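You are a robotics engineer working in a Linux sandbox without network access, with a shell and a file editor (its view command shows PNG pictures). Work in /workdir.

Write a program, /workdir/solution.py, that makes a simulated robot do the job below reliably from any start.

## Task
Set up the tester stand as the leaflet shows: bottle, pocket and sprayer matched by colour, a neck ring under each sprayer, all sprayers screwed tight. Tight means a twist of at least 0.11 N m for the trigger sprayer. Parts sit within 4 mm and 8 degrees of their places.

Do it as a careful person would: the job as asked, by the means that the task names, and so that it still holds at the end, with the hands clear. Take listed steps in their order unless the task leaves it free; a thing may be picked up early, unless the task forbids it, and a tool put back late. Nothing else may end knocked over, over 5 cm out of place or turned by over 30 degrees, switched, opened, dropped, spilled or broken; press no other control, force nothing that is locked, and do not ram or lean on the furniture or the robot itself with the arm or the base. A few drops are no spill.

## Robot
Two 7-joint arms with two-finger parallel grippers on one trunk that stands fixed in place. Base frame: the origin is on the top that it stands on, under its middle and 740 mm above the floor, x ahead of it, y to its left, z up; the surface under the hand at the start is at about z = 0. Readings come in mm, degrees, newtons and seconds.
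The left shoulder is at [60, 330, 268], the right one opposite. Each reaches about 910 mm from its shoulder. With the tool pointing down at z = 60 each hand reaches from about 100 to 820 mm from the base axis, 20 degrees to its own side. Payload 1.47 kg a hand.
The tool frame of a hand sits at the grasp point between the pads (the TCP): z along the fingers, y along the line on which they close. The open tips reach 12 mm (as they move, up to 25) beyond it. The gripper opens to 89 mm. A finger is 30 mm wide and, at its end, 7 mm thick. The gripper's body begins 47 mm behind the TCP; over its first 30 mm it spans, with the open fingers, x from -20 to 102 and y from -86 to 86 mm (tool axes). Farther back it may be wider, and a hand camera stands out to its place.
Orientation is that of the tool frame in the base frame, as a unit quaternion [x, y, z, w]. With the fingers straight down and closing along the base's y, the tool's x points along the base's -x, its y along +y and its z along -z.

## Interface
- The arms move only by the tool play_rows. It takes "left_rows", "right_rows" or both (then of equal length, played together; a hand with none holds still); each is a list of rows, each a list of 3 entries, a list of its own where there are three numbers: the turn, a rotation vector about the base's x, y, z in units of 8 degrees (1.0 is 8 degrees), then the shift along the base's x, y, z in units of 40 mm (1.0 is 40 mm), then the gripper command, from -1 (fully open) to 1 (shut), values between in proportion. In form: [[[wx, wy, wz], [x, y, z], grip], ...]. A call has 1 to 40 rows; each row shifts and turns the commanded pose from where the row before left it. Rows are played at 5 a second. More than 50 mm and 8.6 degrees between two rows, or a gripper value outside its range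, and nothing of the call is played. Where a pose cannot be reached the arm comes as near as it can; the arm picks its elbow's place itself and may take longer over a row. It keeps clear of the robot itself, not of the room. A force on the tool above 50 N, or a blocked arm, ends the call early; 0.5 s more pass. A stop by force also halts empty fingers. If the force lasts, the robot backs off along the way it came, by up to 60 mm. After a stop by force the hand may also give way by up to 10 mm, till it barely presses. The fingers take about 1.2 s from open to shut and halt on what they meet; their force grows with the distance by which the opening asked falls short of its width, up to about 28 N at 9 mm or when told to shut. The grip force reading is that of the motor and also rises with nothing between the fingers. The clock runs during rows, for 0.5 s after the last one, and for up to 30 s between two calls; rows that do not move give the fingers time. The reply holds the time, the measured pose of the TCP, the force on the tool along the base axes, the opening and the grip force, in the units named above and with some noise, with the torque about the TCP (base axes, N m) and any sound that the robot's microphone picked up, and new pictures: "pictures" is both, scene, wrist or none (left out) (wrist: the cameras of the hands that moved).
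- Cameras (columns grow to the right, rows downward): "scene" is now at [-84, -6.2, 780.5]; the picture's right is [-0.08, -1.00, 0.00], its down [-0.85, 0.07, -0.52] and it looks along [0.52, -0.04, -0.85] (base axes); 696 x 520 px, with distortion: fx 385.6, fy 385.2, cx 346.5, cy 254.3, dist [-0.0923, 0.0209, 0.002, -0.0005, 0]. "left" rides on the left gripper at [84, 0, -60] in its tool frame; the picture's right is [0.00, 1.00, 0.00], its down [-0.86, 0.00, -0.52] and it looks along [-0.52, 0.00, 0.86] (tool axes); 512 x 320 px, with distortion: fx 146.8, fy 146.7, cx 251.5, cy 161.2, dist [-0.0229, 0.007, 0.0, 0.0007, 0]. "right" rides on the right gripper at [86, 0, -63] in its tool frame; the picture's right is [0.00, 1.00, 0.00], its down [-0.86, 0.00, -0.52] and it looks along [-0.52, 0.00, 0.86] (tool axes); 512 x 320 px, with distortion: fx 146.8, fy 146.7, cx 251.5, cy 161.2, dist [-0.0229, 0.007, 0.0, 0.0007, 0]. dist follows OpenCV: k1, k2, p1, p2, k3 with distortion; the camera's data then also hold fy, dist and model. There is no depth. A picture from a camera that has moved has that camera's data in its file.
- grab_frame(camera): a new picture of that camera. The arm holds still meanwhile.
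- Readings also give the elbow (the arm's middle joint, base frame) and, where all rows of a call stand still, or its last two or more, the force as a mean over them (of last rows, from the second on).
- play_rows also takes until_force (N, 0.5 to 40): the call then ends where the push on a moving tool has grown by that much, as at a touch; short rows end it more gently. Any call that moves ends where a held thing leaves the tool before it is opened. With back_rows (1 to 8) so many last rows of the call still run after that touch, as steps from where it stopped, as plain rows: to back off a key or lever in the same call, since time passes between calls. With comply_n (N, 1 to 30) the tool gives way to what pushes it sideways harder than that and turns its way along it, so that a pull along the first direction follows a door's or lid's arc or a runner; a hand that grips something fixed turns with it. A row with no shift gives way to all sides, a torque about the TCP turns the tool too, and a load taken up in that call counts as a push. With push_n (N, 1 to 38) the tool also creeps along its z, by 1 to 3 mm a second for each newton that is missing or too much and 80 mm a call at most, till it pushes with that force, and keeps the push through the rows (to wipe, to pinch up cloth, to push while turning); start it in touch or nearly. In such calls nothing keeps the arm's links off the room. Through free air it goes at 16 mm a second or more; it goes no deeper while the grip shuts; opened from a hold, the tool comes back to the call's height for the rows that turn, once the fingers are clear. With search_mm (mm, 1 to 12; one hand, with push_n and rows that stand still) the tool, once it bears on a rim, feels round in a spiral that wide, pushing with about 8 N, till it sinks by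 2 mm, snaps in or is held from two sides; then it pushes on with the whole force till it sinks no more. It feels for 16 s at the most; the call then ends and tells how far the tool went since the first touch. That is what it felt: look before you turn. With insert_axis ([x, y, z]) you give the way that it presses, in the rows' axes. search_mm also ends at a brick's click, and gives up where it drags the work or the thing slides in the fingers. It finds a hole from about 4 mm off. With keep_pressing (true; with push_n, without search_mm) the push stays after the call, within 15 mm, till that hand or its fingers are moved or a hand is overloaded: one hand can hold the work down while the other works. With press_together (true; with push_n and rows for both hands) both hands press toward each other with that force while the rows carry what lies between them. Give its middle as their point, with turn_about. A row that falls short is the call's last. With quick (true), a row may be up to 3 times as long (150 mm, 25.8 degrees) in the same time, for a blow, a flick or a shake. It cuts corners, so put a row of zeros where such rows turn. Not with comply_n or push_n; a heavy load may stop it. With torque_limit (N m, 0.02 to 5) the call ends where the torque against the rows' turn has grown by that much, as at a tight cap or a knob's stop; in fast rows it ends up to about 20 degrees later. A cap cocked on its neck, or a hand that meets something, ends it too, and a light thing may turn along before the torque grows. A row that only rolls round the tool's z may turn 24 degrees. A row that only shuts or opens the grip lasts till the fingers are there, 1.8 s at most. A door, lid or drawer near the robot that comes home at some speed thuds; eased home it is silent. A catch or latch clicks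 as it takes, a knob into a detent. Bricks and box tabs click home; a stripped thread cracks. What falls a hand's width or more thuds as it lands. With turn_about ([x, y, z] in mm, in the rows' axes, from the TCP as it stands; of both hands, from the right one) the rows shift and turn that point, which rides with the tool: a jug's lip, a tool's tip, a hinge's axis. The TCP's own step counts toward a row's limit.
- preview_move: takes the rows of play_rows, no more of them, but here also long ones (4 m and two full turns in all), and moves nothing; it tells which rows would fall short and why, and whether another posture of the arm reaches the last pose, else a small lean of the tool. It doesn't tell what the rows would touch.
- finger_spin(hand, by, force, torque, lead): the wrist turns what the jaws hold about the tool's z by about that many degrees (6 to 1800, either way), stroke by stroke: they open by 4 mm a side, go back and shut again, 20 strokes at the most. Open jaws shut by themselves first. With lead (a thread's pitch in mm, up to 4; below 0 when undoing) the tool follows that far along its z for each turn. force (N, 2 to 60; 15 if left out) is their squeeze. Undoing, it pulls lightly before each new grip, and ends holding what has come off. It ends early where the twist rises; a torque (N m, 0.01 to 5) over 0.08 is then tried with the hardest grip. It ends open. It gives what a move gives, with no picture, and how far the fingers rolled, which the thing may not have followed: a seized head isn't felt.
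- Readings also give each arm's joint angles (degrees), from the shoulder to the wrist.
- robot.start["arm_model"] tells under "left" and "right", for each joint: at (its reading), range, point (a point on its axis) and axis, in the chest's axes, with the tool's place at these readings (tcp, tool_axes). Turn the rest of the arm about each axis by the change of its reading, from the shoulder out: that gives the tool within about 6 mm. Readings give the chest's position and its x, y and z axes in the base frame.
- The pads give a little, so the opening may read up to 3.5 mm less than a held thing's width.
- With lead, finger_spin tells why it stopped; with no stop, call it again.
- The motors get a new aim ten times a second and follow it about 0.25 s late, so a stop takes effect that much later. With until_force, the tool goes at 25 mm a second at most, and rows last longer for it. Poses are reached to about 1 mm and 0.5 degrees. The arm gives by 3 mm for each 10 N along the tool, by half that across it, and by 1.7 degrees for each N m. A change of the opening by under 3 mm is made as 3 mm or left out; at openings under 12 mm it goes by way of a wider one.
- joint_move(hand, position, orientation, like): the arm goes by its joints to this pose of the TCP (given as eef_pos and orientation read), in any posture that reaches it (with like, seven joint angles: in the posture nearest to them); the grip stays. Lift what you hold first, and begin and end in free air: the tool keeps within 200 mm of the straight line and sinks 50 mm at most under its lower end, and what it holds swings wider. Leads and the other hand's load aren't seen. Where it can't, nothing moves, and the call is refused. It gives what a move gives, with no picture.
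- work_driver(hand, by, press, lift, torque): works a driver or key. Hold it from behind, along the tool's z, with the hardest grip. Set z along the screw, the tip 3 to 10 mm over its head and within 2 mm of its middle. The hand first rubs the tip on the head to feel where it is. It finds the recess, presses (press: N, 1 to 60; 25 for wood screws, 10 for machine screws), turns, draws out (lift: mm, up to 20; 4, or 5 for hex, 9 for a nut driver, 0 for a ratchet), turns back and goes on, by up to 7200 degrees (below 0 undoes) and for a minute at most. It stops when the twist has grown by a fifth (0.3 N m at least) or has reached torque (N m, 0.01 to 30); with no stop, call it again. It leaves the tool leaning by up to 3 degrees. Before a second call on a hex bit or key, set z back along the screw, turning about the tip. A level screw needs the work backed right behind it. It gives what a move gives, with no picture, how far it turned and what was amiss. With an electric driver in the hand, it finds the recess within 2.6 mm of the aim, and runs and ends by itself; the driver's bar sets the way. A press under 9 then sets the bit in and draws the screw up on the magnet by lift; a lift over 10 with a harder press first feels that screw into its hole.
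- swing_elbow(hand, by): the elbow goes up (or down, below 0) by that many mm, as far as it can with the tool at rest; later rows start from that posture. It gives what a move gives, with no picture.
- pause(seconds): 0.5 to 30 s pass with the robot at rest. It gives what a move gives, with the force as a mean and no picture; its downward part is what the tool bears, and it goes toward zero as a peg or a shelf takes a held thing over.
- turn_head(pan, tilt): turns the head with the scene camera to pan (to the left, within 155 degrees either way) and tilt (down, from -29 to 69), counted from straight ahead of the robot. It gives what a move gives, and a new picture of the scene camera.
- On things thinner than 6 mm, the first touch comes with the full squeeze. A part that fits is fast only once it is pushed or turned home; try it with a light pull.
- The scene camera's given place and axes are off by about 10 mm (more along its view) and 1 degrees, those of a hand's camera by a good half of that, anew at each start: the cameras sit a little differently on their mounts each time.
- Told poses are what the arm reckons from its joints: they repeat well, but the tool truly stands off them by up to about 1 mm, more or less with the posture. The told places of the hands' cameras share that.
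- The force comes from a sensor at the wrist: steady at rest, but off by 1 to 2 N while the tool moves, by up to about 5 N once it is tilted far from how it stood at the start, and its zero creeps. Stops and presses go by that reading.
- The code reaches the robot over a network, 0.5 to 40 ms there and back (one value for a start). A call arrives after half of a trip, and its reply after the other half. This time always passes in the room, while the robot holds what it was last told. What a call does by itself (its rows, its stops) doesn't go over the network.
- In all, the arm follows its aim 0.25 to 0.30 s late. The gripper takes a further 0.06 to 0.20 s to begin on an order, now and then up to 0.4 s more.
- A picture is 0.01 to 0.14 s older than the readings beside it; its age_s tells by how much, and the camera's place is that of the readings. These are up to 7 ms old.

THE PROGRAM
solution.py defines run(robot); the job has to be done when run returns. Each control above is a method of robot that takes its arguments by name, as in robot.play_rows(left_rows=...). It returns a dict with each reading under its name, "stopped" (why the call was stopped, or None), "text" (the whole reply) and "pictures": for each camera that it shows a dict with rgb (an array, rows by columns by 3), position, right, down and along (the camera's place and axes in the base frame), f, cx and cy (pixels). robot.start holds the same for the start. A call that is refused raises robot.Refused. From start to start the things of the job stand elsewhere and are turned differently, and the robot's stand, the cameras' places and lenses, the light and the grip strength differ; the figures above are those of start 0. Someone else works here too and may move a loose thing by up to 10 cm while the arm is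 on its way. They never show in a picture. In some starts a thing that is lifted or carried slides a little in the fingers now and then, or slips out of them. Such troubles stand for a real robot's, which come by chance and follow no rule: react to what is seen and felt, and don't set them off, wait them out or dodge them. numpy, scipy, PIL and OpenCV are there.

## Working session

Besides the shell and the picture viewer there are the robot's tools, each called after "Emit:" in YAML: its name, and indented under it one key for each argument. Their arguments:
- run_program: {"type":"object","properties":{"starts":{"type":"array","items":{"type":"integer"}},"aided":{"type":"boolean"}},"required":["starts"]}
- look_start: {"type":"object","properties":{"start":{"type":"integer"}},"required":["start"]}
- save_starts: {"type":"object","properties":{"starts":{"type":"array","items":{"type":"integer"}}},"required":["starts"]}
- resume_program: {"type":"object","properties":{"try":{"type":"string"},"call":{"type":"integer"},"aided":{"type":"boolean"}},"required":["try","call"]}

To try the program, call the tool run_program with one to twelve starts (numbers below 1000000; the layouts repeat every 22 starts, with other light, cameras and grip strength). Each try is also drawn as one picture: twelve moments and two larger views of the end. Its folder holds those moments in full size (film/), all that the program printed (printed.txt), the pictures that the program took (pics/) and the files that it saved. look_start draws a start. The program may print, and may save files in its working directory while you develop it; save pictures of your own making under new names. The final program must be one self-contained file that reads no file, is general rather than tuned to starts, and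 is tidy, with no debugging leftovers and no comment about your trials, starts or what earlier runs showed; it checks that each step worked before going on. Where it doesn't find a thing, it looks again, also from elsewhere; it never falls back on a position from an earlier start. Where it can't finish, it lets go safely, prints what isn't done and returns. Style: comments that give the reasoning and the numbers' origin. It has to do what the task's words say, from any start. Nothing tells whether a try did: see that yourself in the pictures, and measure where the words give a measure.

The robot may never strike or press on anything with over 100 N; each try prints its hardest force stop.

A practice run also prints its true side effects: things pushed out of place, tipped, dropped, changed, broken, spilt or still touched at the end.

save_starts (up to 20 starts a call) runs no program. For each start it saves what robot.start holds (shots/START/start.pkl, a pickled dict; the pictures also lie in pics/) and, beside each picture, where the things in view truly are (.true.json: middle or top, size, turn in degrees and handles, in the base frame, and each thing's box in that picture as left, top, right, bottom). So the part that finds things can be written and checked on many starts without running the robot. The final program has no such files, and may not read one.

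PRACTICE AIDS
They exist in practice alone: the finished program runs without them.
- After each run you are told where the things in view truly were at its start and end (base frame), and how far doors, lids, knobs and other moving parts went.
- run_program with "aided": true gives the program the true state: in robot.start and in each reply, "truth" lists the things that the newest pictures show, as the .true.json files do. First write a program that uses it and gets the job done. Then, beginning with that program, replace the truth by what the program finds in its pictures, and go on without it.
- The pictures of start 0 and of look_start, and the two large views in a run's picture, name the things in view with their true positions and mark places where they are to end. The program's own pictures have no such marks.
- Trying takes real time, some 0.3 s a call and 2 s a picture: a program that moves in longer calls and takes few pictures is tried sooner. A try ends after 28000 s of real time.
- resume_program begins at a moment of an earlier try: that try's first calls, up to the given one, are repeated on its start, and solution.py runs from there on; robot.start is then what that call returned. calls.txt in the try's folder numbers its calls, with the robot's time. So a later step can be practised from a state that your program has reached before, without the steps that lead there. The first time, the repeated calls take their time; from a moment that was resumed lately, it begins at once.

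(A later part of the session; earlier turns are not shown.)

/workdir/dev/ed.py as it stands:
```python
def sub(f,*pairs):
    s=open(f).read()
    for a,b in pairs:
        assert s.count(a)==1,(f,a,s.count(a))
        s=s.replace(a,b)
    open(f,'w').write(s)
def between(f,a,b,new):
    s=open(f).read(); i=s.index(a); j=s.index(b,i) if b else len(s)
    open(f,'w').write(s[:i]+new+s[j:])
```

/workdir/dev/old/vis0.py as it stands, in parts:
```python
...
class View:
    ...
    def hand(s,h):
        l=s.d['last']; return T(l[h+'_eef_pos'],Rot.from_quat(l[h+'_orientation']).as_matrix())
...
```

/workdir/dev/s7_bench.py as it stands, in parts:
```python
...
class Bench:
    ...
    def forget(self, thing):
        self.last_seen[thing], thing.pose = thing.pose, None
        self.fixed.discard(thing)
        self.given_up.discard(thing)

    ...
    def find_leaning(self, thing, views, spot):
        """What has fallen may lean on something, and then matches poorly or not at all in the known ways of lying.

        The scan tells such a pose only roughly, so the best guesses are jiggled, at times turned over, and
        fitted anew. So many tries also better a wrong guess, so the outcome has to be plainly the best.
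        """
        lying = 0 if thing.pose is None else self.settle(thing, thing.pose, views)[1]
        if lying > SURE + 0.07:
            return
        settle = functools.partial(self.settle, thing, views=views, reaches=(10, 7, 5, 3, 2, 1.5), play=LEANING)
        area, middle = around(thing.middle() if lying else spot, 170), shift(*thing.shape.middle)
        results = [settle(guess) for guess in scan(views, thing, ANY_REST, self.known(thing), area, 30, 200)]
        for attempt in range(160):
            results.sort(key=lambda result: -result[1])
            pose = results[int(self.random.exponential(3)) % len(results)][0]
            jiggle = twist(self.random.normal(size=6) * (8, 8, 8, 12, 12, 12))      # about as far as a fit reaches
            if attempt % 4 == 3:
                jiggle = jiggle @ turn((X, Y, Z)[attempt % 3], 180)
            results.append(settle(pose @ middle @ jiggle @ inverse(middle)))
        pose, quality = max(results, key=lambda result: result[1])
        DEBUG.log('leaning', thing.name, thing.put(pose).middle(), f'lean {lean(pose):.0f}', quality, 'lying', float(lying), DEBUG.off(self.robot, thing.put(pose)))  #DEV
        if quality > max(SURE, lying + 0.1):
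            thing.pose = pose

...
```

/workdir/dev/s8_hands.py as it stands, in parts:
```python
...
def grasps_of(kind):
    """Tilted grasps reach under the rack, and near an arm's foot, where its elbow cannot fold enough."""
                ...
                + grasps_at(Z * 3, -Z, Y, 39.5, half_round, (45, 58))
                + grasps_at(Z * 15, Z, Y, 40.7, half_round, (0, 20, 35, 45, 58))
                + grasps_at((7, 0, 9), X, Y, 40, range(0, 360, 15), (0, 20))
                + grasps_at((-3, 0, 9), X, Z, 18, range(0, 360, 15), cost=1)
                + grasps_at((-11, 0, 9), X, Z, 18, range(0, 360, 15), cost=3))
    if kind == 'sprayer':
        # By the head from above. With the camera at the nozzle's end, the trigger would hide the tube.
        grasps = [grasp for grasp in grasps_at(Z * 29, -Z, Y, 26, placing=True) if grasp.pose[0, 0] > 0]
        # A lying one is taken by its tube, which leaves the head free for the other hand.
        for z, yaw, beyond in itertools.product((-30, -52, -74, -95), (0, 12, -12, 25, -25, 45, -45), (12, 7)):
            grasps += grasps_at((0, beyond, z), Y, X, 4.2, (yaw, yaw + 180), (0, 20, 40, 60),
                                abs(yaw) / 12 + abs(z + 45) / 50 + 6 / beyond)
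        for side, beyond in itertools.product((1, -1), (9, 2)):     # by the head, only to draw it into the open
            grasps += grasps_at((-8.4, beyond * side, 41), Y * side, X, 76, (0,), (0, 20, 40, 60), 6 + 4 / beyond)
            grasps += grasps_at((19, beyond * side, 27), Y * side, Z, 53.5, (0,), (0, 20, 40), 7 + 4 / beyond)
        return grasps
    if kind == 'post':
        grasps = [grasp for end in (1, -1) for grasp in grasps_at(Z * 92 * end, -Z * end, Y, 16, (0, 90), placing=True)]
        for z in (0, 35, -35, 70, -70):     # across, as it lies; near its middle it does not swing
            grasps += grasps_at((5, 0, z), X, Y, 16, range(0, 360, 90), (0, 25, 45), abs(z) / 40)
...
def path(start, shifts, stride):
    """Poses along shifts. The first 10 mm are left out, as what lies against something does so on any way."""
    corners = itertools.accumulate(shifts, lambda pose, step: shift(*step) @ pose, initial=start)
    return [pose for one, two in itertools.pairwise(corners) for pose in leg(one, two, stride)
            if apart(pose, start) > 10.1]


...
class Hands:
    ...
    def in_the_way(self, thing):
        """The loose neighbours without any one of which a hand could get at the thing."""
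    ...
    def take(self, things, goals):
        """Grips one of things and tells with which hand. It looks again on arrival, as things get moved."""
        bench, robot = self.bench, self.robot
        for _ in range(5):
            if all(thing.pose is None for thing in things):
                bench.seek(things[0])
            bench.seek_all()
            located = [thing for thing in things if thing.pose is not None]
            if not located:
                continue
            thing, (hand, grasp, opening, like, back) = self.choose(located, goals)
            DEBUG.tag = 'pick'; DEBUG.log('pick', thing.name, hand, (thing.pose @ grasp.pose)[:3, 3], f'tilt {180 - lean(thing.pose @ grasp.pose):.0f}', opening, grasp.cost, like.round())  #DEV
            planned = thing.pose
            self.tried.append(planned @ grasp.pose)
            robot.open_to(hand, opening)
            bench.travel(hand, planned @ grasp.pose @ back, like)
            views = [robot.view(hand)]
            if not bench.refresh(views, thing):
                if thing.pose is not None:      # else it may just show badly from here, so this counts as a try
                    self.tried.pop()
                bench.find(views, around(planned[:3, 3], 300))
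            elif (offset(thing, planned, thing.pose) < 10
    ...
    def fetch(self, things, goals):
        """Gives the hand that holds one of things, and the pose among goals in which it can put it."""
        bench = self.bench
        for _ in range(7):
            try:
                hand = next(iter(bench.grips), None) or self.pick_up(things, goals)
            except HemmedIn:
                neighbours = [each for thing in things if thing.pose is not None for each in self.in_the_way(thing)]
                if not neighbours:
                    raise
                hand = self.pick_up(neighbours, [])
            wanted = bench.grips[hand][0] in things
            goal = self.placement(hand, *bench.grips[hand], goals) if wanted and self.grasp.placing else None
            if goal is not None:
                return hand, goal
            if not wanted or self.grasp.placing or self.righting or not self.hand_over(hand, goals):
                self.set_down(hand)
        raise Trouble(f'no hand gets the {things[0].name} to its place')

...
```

```bash
cd /workdir; sed -n 1,254p dev/s7*.py; sed -n 303,420p dev/s7*.py
```

```text
from s6_search import *  #DEV

# ---------------------------------------------------------------- what the robot knows of the table

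# The turns after which each kind looks and fits as before.
HALF_TURNS = [turn(Z, yaw) for yaw in (0, 180)]
ALIKE = {'bottle': HALF_TURNS, 'sign': HALF_TURNS, 'ring': [turn(Z, yaw) for yaw in range(0, 360, 15)],
         'post': [turn(Z, yaw) @ turn(X, flip) for yaw in range(0, 360, 90) for flip in (0, 180)],
         'sprayer': [np.eye(4)]}
# How each kind can lie, the handiest way first: which direction of its own is up, and after how much
# yaw it looks the same again.
USUAL_RESTS = {'stand': [(Z, 360)], 'leaflet': [(Z, 360)], 'rack': [(Z, 180)], 'bottle': [(Z, 180)],
               'ring': [(Z, 1)], 'sprayer': [((0, 1, -0.04), 360), ((0, -1, -0.04), 360)],
               'post': [(X, 180)], 'sign': [(Z, 180)]}
ODD_RESTS = {'bottle': [(X, 360), (Y, 360)], 'ring': [((1, 0, -0.17), 360), (-Z, 1)], 'post': [(Z, 90)],
             'sign': [((0, 0.475, 1), 360), ((1, 0, -0.16), 360)]}
# What has fallen onto something else may lie any way up: 160 directions, spread by the golden angle.
ANY_REST = [(moved(turn(Z, 137.5 * k), (math.sqrt(1 - z * z), 0, z)), 360)
            for k, z in enumerate(np.linspace(-0.995, 0.995, 160))]
# A thing that is there has over half of its outline on edges; a wrong guess has up to about 0.4, and a
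# little more on another thing of the same colour.
SURE, THERE, GONE = 0.58, 0.43, 0.29
# The pads fix a held thing along their closing line; it can slide across them and swing between them.
IN_HAND, SIDE_ON, ACROSS_HAND = (1, 0.3, 1, 0.3, 1, 0.5), (4, 0.3, 3, 0.3, 3, 0.5), (2, 0.7, 2, 3, 3, 2)
SLIDES = [np.zeros(6)] + [np.eye(6)[axis] * amount for axis, amounts in (
    (2, (3, 6, 9, 13)), (4, (4, -4, 9, -9, 15, -15, 24, -24)), (0, (4, -4, 8, -8, 15, -15))) for amount in amounts]
# High views for the left hand, mirrored for the right: the spot from the stand's middle, azimuth and pitch.
SURVEY = (((0, 330), -90, 80), ((-40, 200), 180, 80), ((-20, 330), 90, 75), ((0, 0), 90, 70), ((0, 0), -90, 70))
ALL_OVER = [np.array([330.0, y, 0]) for y in (0, -300, 300, -560, 600)]     # views of these spots cover the table
GUARD = 20      # the robot's own guard keeps its arms about this much farther apart than their balls need


def other(hand):
    return HANDS[1 - HANDS.index(hand)]


def rests_of(thing):
    return USUAL_RESTS[thing.kind] + ODD_RESTS.get(thing.kind, [])


def play_of(thing):
    """What stands square on the table can only shift and turn on it; what lies may also rock a little."""
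    square = abs(wrap(lean(thing.pose), 90 if thing.kind == 'post' else 360)) < 0.1
    return STANDING if square else LYING


def rivals(thing, pose):
    """The poses that may have been mistaken for pose."""
    if thing.kind == 'post':        # lying, it is as grey and as wide as its own shadow
        return [shift(*np.cross(pose[:3, 2], Z) * way) @ pose for way in (8, -8, 16, -16)]
    if thing.kind == 'sign' and lean(pose) < 1:     # edge on, it hardly shows that it has tipped onto a corner
        return [pose @ shift(y=12.3 * side) @ turn(X, -25.4 * side) @ shift(y=-12.3 * side) for side in (1, -1)]
    return []


def in_sight(thing, views):
    """The largest share of the thing that lies in one of the pictures and is not behind the robot."""
    return max(view.unblocked(thing.points()).mean() for view in views)


def around(point, reach):
    """The part of the table within reach of point."""
    middle = np.clip(point[:2], *np.transpose(TABLE))
    return tuple((max(low, value - reach), min(high, value + reach)) for value, (low, high) in zip(middle, TABLE))


class Bench:
    """The things as last seen, the looking that finds them and the moves that keep clear of them."""

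    def __init__(self, robot):
        self.robot = robot
        self.stand, self.rack = Thing('stand', stand_shape()), Thing('rack', rack_shape())
        self.leaflet = Thing('leaflet', leaflet_shape())
        self.bottles = {colour: Thing('bottle', bottle_shape(colour), colour=colour) for colour in COLOURS}
        self.sprayers = {colour: Thing('sprayer', sprayer_shape(colour), colour=colour) for colour in COLOURS}
        self.rings = [Thing('ring', ring_shape()) for _ in COLOURS]
        self.post, self.sign = Thing('post', post_shape()), Thing('sign', sign_shape())
        # In the order of the search: what is found is masked, so the large and the coloured come first.
        self.things = [self.stand, self.leaflet, *reversed(self.bottles.values()), self.rack, *self.rings,
                       self.post, *reversed(self.sprayers.values()), self.sign]
        self.fixed = {self.stand, self.rack, self.leaflet}      # with what has been put in its place
        self.grips = {}         # for each hand that holds something: the thing and its pose in the tool frame
        self.last_seen = {}     # the pose of each thing when it went missing
        self.given_up = set()   # the things that were sought in vain
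        self.bound_for = {}     # the pose to which each thing was being carried
        self.random = np.random.default_rng(0)
        DEBUG.bench = self  #DEV

    def known(self, *without):
        """The things that have a pose, the held ones brought up to date."""
        for hand, (thing, grip) in self.grips.items():
            thing.pose = self.robot.pose(hand) @ grip
        return [thing for thing in self.things if thing.pose is not None and thing not in without]

    def forget(self, thing):
        self.last_seen[thing], thing.pose = thing.pose, None
        self.fixed.discard(thing)
        self.given_up.discard(thing)

    def hands_for(self, point):
        """Both hands, the nearer one first."""
        return sorted(HANDS, key=lambda hand: np.linalg.norm(self.robot.arms[hand].foot - point))

    def rack_holes(self):
        """The poses in which a sprayer can hang in the rack."""
        return [] if self.rack.pose is None else [self.rack.pose @ shift(0, y, RACK_TOP) @ half
                                                  for y in RACK_HOLES for half in HALF_TURNS]

    # ------------------------------------------------------------ moving

    def load(self, hand):
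        return self.grips[hand][0].put(self.grips[hand][1]) if hand in self.grips else None

    def parked_parts(self, hand):
        arm = self.robot.arms[hand]
        return [MAST, *arm.parts(arm.parked, arm.tool(arm.parked), WIDE, GUARD)]

    def space(self, hand, *without, arm_parts=None):
        """The room for a hand. The other arm counts as parked unless it holds something."""
        if arm_parts is None:
            arm_parts = self.robot.parts(other(hand)) if other(hand) in self.grips else self.parked_parts(other(hand))
        return Space(self.robot.arms[hand], self.known(*without, *self.grips.get(hand, ())[:1]) + arm_parts)

    def route(self, hand, goal, space, like=None):
        return space.route(self.robot.joints(hand), goal, self.robot.opening(hand), self.load(hand), like)

    def back_off(self, hand):
        """Moves the hand some 70 mm, by touch, in the direction in which it has most room."""
        robot, space = self.robot, self.space(hand, arm_parts=self.robot.parts(other(hand)))
        start, opening, load, options = robot.pose(hand), robot.opening(hand), self.load(hand), []
        # Some of the directions are drawn by lot, so that a way that was refused is not planned again.
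        for direction in [Z, -start[:3, 2], *unit(self.random.normal(size=(12, 3)) + Z)]:
            poses = leg(start, shift(*70 * direction) @ start, 12)
            postures = space.arm.track(robot.joints(hand), poses)
            if postures and direction[2] > -0.1:
                # Grazing something on the way weighs most, then a tight spot at its end.
                points = carried_points(opening, load, 4.0)
                cost = 100 * space.crowding(points, poses, 5) + space.crowding(points, poses[-1:], 40)
                cost += 1e3 * (not space.admits(postures[-1:], opening, 3, load)) + self.random.random()
                options.append((cost, poses[-1]))
        if options:
            DEBUG.log('  back off', hand, (min(options, key=lambda option: option[0])[1] - start)[:3, 3], min(option[0] for option in options))  #DEV
            robot.touch(hand, min(options, key=lambda option: option[0])[1], 8)

    def glide(self, hand, goal, space, exact=False):
        """Goes straight, and by touch where that leads close by something."""
        robot = self.robot
        gaps = space.gaps(robot.pose(hand), goal, robot.opening(hand), self.load(hand))
        if tight := [pose for pose, gap in gaps if gap < CLOSE]:
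            DEBUG.log('  by touch', hand, robot.pose(hand)[:3, 3], tight[0][:3, 3], tight[-1][:3, 3], goal[:3, 3])  #DEV
            if apart(robot.pose(hand), tight[0]) > 20:
                robot.go(hand, tight[0])
            if robot.touch(hand, tight[-1], 8):
                raise Trouble(f'the {hand} hand was stopped on its way')
        robot.go(hand, goal, exact)

    def move(self, hand, goal, space, like=None):
        """Goes to goal. Where there is no way, or the robot balks, it backs off and plans anew."""
        robot = self.robot
        for _ in range(4):
            with contextlib.suppress(Balked):
                if way := self.route(hand, goal, space, like):
                    if way.rise[2, 3] > 1:
                        self.glide(hand, way.rise @ robot.pose(hand), space)
                    for posture in way.swings:
                        robot.swing(hand, posture)
                    if apart(robot.pose(hand), goal) > 3 or not way.swings:
                        self.glide(hand, goal, space)
                    return
            DEBUG.log('  balked' if way else '  no way', hand, goal[:3, 3])  #DEV
            self.back_off(hand)
        raise Trouble(f'the {hand} hand has no free way to where it is needed')

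    def park(self, hand):
        aside = self.robot.arms[hand].tool(self.robot.arms[hand].parked)
        if apart(self.robot.pose(hand), aside) > 20:
            self.move(hand, aside, self.space(hand, arm_parts=self.robot.parts(other(hand))))

    def travel(self, hand, goal, like=None):
        """The robot does not keep its two hands apart, so an idle one is parked first."""
        if other(hand) not in self.grips:
            self.park(other(hand))
        self.move(hand, goal, self.space(hand), like)

    def view_from(self, hand, spot, distance, azimuth, pitch, floor=OVERHEAD):
        """A list of one picture from about there, with all of the hand above floor; empty if it cannot get there."""
        space, inward = self.space(hand), unit((self.robot.arms[hand].foot - spot) * (1, 1, 0))
        for nearer, swung in ((0, 0), (0, 25), (0, -25), (70, 0), (-70, 0), (140, 0), (140, 30), (140, -30)):
            pose = viewpoint(spot + nearer * inward, distance, azimuth + swung, pitch)
            pose = raised(pose, max(floor - moved(pose, carried_points(WIDE, None, 10.0))[:, 2].min(), 0))
            if space.fits(pose, WIDE, 3) and self.route(hand, pose, space):
                with contextlib.suppress(Trouble):
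                    self.travel(hand, pose)
                    if self.robot.asked[hand] < WIDE:       # the fingers get out of the picture
                        self.robot.open_to(hand, WIDE)
                    return [self.robot.view(hand)]
        return []

    # ------------------------------------------------------------ finding

    def settle(self, thing, pose, views, reaches=(5, 4, 3, 2, 1.5), play=None):
        """The thing fitted from pose on to the six views that show most of it, and how well it matches."""
        guess, others = thing.put(pose), self.known(thing)
        views = sorted(views, key=lambda view: -len(view.outline(guess, others)[0]))[:6]
        fit(views, [guess], others, play or play_of(guess), reaches)
        quality, length = match(views, guess, others)
        DEBUG.ratio = length / max(match(views, guess, [])[1], 1)  #DEV
        if pose is self.bound_for.get(thing):       # an empty pocket looks a little like a full one
            possible = apart(pose, guess.pose) < 6 and quality > SURE
        else:       # two things cannot be in one place, and none in the table
            touching = Space(None, others + [MAST]).tree.query(guess.points(), distance_upper_bound=2)[0] < 2
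            possible = touching.mean() < 0.15 and guess.points()[:, 2].min() > -10
        # A corner that peeps from behind the robot or from under another thing proves nothing.
        plain = in_sight(guess, views) > 0.4 and length > 0.25 * match(views, guess, [])[1]
        return guess.pose, quality * possible * plain

    def choose(self, thing, guesses, views):
        """Gives the thing the best of these poses, if the views bear it out."""
        results = [self.settle(thing, guess, views) for guess in guesses]
        best = max(results, key=lambda result: result[1])[0]
        # A bottle is round enough for the fit to stick at a wrong yaw.
        turned = [best @ turn(Z, yaw) for yaw in (45, 90, 135) if thing.kind == 'bottle']
        results += [self.settle(thing, guess, views) for guess in rivals(thing, best) + turned]
        pose, quality = max(results, key=lambda result: result[1])
        DEBUG.log('find', thing.name, thing.put(pose).middle(), f'lean {lean(pose):.0f}', np.array([q for _, q in results]), DEBUG.off(self.robot, thing.put(pose)))  #DEV
        # Some of the rack may be under the white sprayer, which is not yet known.
        thing.pose = pose if quality > (GONE if thing is self.rack else THERE) else None

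    def find_full_rack(self, views, area):
        """Sprayers that hang in the rack hide much of it. But the coloured ones are plain, and tell where it is."""
        coloured = [self.sprayers[colour] for colour in COLOURS[1:]]
        for sprayer in coloured:
            if sprayer.pose is None:
                guesses = scan(views, sprayer, [(Z, 360)], self.known(), area, 4, RACK_TOP - TUBE)
                self.choose(sprayer, [raised(guess, RACK_TOP - guess[2, 3]) for guess in guesses], views)
        if hanging := [sprayer.pose for sprayer in coloured if sprayer.pose is not None and lean(sprayer.pose) < 1]:
            self.choose(self.rack, [pose @ shift(0, -y, -RACK_TOP) for pose in hanging for y in RACK_HOLES], views)

    def find(self, views, area=TABLE, fallen=False):
        """Searches the views for the things that are missing."""
        for thing in self.things:
            if thing is self.rack and thing.pose is None:
                self.find_full_rack(views, area)
            if thing is self.sprayers[COLOURS[-1]] and self.rack.pose is not None:
                for sprayer in reversed(self.sprayers.values()):
                    if sprayer.pose is None:
                        self.choose(sprayer, self.rack_holes(), views)
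            if thing.pose is None:
                # The scan tells the leaflet's yaw poorly, so more of its guesses are tried.
                guesses = scan(views, thing, rests_of(thing) if fallen else USUAL_RESTS[thing.kind], self.known(), area,
                               24 if thing is self.leaflet else 10 if fallen else 5)
                guesses += [poses[thing] for poses in (self.last_seen, self.bound_for) if thing in poses]
                self.choose(thing, guesses, views)

                for view in views:
                    view.camera.error = np.eye(4)
        raise Trouble('the stand was not found')

    def survey(self):
        """Looks the table over from above, corrects the cameras and finds the things."""
        robot = self.robot
        for hand in HANDS:      # over the leaflet, 265 mm tall, which has not been found yet
            robot.asked[hand] = WIDE
            robot.go(hand, raised(robot.pose(hand), max(380 - robot.pose(hand)[2, 3], 0)))
        for hand in HANDS:
            self.park(hand)
        scene = robot.view('scene')
        rough = scan([scene], self.stand, USUAL_RESTS['stand'], [], TABLE, 1)[0]
        views = self.find_stand(rough[:3, 3])
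        if offset(self.stand, rough, self.stand.pose) < 60:
            # The head camera saw the stand at rough; it is turned and shifted so as to see it where it is.
            scene.camera.error = inverse(scene.told) @ self.stand.pose @ inverse(rough) @ scene.told
            fit([scene], [self.stand], [], FIXED, (8, 6, 4, 3, 2, 1.5), cameras=[scene.camera])
        self.find_all(views + [scene])
        # Only near views tell a camera's shift from its tilt.
        for hand in reversed(HANDS):
            for azimuth, pitch in ((180, 60), (0, 75)):
                views += self.view_from(hand, self.stand.pose[:3, 3], 230, azimuth, pitch,
                                        90 if len(self.known()) == len(self.things) else OVERHEAD)
        self.calibrate(views, (4, 3, 2, 1.5))
        fit([scene], [self.stand], [], FIXED, cameras=[scene.camera])
        for thing in self.known(self.stand):
            thing.pose = self.settle(thing, thing.pose, views + [scene])[0]
        DEBUG.log('stand', self.stand.pose[:3, 3], heading(self.stand.pose), *[np.r_[c.error[:3, 3], rotvec(c.error) * 10] for c in robot.cameras.values()])  #DEV
        self.seek_all()

    def seek(self, thing):
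        """Looks for a thing from three sides if it is missing: where it last was, at the rack, then all over."""
        spots = [thing.put(self.last_seen[thing]).middle()] if thing in self.last_seen else []
        spots += [self.rack.middle()] if self.rack.pose is not None and thing.kind == 'sprayer' else []
        for spot in spots + ALL_OVER:
            if thing.pose is not None:
                return
            DEBUG.tag = 'seek'  #DEV
            spot = np.r_[np.clip(spot[0], 150, 560), spot[1], 20]
            hand = self.hands_for(spot)[0]
            floor = 320 if self.leaflet.pose is None else OVERHEAD
            swung = self.random.uniform(-45, 45) * (thing in self.given_up)     # a second search is from other sides
            views = [view for azimuth in (70, 180, -70)
                     for view in self.view_from(hand, spot, 320, azimuth + swung, 60, floor)]
            if views:
                self.refresh(views)     # its fall may have moved others
                self.find(views, around(spot, 350), fallen=True)
                if thing in self.last_seen:
                    self.find_leaning(thing, views, spot)
        if thing.pose is None:
            self.given_up.add(thing)
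            raise Trouble(f'the {thing.name} was not found')

    def seek_all(self):
        """Looks once for each thing that is missing, as what is not known might be knocked over."""
        for thing in self.things:
            if thing not in self.given_up:
                with contextlib.suppress(Trouble):
                    self.seek(thing)

    def refresh(self, views, target=None):
        """Checks the loose things in new pictures and corrects target; tells whether all were where they had been."""
        lost = []
        for thing in self.known(*self.fixed, *(held for held, _ in self.grips.values())):
            others = self.known(thing)
            if thing is target or (in_sight(thing, views) > 0.8 and match(views, thing, others)[1] > 80):
                # From one side, a bottle's outline says little about its yaw.
                play = (5, 5, 0.7, 1.5, 1.5, 0.4 if thing.kind == 'bottle' else 5)
                guesses = [thing.put(pose) for pose in [thing.pose, *rivals(thing, thing.pose)]]
                for guess in guesses:
                    fit(views, [guess], others, np.minimum(play_of(guess), play), (5, 4, 3, 2, 1.5))
                seen = max(guesses, key=lambda guess: match(views, guess, others)[0])
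                quality = match(views, seen, others)[0]
                DEBUG.log('  see', thing.name, seen.middle() - thing.middle(), quality, DEBUG.off(self.robot, seen)) if thing is target or quality < 0.4 else 0  #DEV
                if quality < (THERE if thing is target else GONE):
                    lost.append(thing)
                elif thing is target:
                    thing.pose = seen.pose
        for thing in lost:
            self.forget(thing)
        return not lost

    def inspect(self, hand, from_side):
        """Measures the held thing with its hand's camera and, if asked, from the side. Gives the pictures.

        A swing between the pads hardly shows in the hand's own camera, which lies in the plane of the swing,
        so the other hand then looks along the line on which the pads close.
        """
        (thing, grip), tool, watcher, views = self.grips[hand], self.robot.pose(hand), other(hand), []
        if from_side:
            spot = thing.put(tool @ grip).middle()
            x, y, _ = tool[:3, 1] * np.sign(tool[:3, 1] @ (spot - self.robot.arms[watcher].foot))
            # The finished sprayers' heads are 240 mm up.
            views = self.view_from(watcher, spot, 230, math.degrees(math.atan2(y, x)), 25, 265)
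            self.park(watcher)
        views.append(self.robot.view(hand))
        self.measure(hand, views, SIDE_ON if len(views) == 2 else IN_HAND)
        return views

    def measure(self, hand, views, play):
        """Finds how the held thing sits in the fingers, where it may have slid or swung."""
        thing, grip = self.grips[hand]
        tool, others, results = self.robot.pose(hand), self.known(thing), []
        for slide in SLIDES:
            seen = thing.put(tool @ twist(slide) @ grip)
            fit(views, [seen], others, play, (3, 2, 1.5, 1.5), frame=tool @ shift(z=10))
            # Its weight draws it out along the fingers; any other slide has to be much plainer to be believed.
            doubt = 0.02 if slide[2] else 0.14 * any(slide)
            results.append((match(views, seen, others)[0] - doubt, seen.pose))
            if results[-1][0] > SURE:
                break
        quality, pose = max(results, key=lambda result: result[0])
        DEBUG.log('  held', thing.name, (inverse(tool) @ pose)[:3, 3] - grip[:3, 3], rotvec(inverse(tool) @ pose @ inverse(grip)), quality, len(results), DEBUG.off(self.robot, thing), DEBUG.off(self.robot, thing.put(pose)))  #DEV
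        if quality < (GONE + THERE) / 2 or not self.robot.holds(hand):
            raise Trouble(f'the {thing.name} is not to be seen in the {hand} hand')
        self.grips[hand], thing.pose = (thing, inverse(tool) @ pose), pose
```

```bash
cd /workdir; python - <<'E'
import sys; sys.path.insert(0,'dev')
from ed import sub
sub('dev/s7_bench.py',
("""# little more on another thing of the same colour.
SURE, THERE, GONE = 0.58, 0.43, 0.29""","""# little more on another thing of the same colour. The best of hundreds of wrong guesses can reach two thirds.
PLAIN, SURE, THERE, GONE = 0.67, 0.58, 0.43, 0.29"""),
("if lying > SURE + 0.07:","if lying > PLAIN:"),
("if quality > max(SURE, lying + 0.1):","if quality > max(PLAIN, lying + 0.1):"))
sub('dev/s8_hands.py',
("(-30, -52, -74, -95)","(-30, -52, -74, -95, -103)"),
("""                neighbours = [each for thing in things if thing.pose is not None for each in self.in_the_way(thing)]
                if not neighbours:
                    raise
""","""                located = [thing for thing in things if thing.pose is not None]
                neighbours = [each for thing in located for each in self.in_the_way(thing)]
                if not neighbours:
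                    for thing in located:       # it may have been seen wrongly, and is sought anew
                        bench.forget(thing)
                    raise
"""))
E
mkdir -p dev/old/v15 && cp dev/s*.py dev/old/v15/; python dev/build.py final; cp solution.py dev/old/v15/final.py
grep -c DEBUG solution.py; awk 'length>120' solution.py; python -m pyflakes solution.py 2>&1 | head; python -c "import ast;ast.parse(open('solution.py').read())"; wc -l solution.py; cat dev/mc.py | head -80
```

```text
2288 lines
0
python3.13: No module named pyflakes
2288 solution.py
# how often can a thing that lies somewhere on the table be got at?
from dv import *
import sys
def first(st):
    run=sorted(d.split('/')[-1] for d in glob.glob(f'/workdir/runs/0*_start{st}') if glob.glob(d+'/snap000*') and glob.glob(d+'/snap*_pick*') and int(d.split('/')[-1][:3])>=17)[-1]
    n=int(sorted(glob.glob(f'/workdir/runs/{run}/snap*_pick*'))[0].split('snap')[1][:3])+1
    r,b,v=state(run,n)
    for h in HANDS: setjoints(r,h,r.arms[h].parked,WIDE)
    return r,b
def stage(b,k):
    S=b.stand.pose
    def put(x,p): x.pose=p; b.fixed.add(x)
    for i,c in enumerate(COLOURS):
        if k>i: put(b.bottles[c],S@shift(*SEATS[c]))
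        if k>4+i: put(b.rings[i],S@shift(*SEATS[c])@shift(z=126))
        if k>8+i: put(b.sprayers[c],S@shift(*SEATS[c])@shift(z=147))
    if k>12: put(b.post,S@shift(z=133))
    return (list(b.bottles.values())+b.rings+list(b.sprayers.values())+[b.post,b.sign])[k]
def case(kind,seed,starts=(0,3,4,5,7,8,9,10,11,12,13)):
    g=np.random.default_rng(seed); st=starts[seed%len(starts)]; r,b=first(st)
    k={'bottle':g.integers(4),'ring':4+g.integers(4),'sprayer':8+g.integers(4),'post':12,'sign':13}[kind]
    x=stage(b,k); home=x.middle(); sp=Space(None,b.known(x)+[MAST]+[Thing('f',Shape(('robot',rod(128,0,200))),shift(*a.foot)) for a in r.arms.values()])
    while True:
        f=g.uniform(); p=home*f+b.stand.pose[:3,3]*(1-f)+g.normal(size=3)*(110 if kind=='ring' else 60); p[2]=0
        R=rests_of(x); up=R[g.integers(len(R))][0]
        if kind=='post': up=X
        q=turn(Z,g.uniform(0,360))@resting(x.shape,up); q=shift(*(p-x.put(q).middle()*(1,1,0)))@q
        if sp.gap(x.put(q).points())>3 and -40<p[0]<640 and abs(p[1])<800 and np.abs(p-b.stand.pose[:3,3])[:2].max()>90: break
    x.pose=q
    return r,b,Hands(b),x,st
if __name__=='__main__':
    kind=sys.argv[1]; bad=0; T=time.time()
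    for seed in range(int(sys.argv[2]),int(sys.argv[3])):
        r,b,H,x,st=case(kind,seed)
        ok=any(any(H.with_a_way(h,x,H.picks(h,x))) for h in b.hands_for(x.middle()))
        if not ok:
            N=H.in_the_way(x); bad+=not N
            near=min([(cdist(t.points(),x.points()).min(),t.name) for t in b.known(x)+[MAST]]+[(np.linalg.norm((a.foot-x.middle())[:2])-84,'foot') for a in r.arms.values()])
            print(kind,seed,'st',st,x.middle(),'lean %.0f'%lean(x.pose),'near %.0f %s'%near,'picks',[len(H.picks(h,x)) for h in HANDS],'freed' if N else 'STUCK',flush=True)
    print(kind,'stuck',bad,'time %.0f'%(time.time()-T))
def explain(kind,seed,n=4):
    r,b,H,x,st=case(kind,seed)
    for h in HANDS:
        for p in H.picks(h,x)[:n]:
            tool=x.pose@p.grasp.pose; itself=Space(r.arms[h],[x]); arm=r.arms[h]
            wo=H.way_out(h,x,p.grasp); way=b.space(h).route(r.joints(h),tool@BACK,p.opening)
            print(seed,h,'tilt %.0f'%(180-lean(tool)),p.opening,'itself',itself.fits(tool,p.opening,1.5),'out',wo and len(wo),'route',bool(way),way and b.space(h,x).follow(way.joints,leg(tool@BACK,tool),p.opening,3) is not None,arm.posture(tool),arm.posture(tool@BACK))
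```

```bash
cd /workdir; python - <<'E'
import sys; sys.path.insert(0,'dev')
from ed import sub
sub('dev/s8_hands.py',
("""        # A lying one is taken by its tube, which leaves the head free for the other hand.
""","""        # A lying one is taken by its tube, which leaves the head free for the other hand. At the tube's
        # very end a finger covers only 20 mm of it, so that costs extra.
"""),
("abs(yaw) / 12 + abs(z + 45) / 50 + 6 / beyond)","abs(yaw) / 12 + abs(z + 45) / 50 + 6 / beyond + (z < -100))"))
E
cp dev/s*.py dev/old/v15/; python dev/build.py final; cp solution.py dev/old/v15/final.py
grep -c DEBUG solution.py; awk 'length>120' solution.py; python - <<'E'
import ast,re,collections
s=open('/workdir/solution.py').read(); t=ast.parse(s)
names=collections.Counter(re.findall(r'[A-Za-z_][A-Za-z_0-9]*',s))
defs=[n.name for n in ast.walk(t) if isinstance(n,(ast.FunctionDef,ast.ClassDef))]
defs+=[x.id for n in t.body if isinstance(n,ast.Assign) for x in ast.walk(n.targets[0]) if isinstance(x,ast.Name)]
print([d for d in defs if names[d]<2])
import importlib.util
sp=importlib.util.spec_from_file_location('s','/workdir/solution.py'); m=importlib.util.module_from_spec(sp); sp.loader.exec_module(m); print('ok',len(m.grasps_of('sprayer')))
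E
grep -n -i "start [0-9]\|trial\|earlier run\|layout\|truth\|open(" solution.py
```

```text
2289 lines
0
['run']
ok 2057
```

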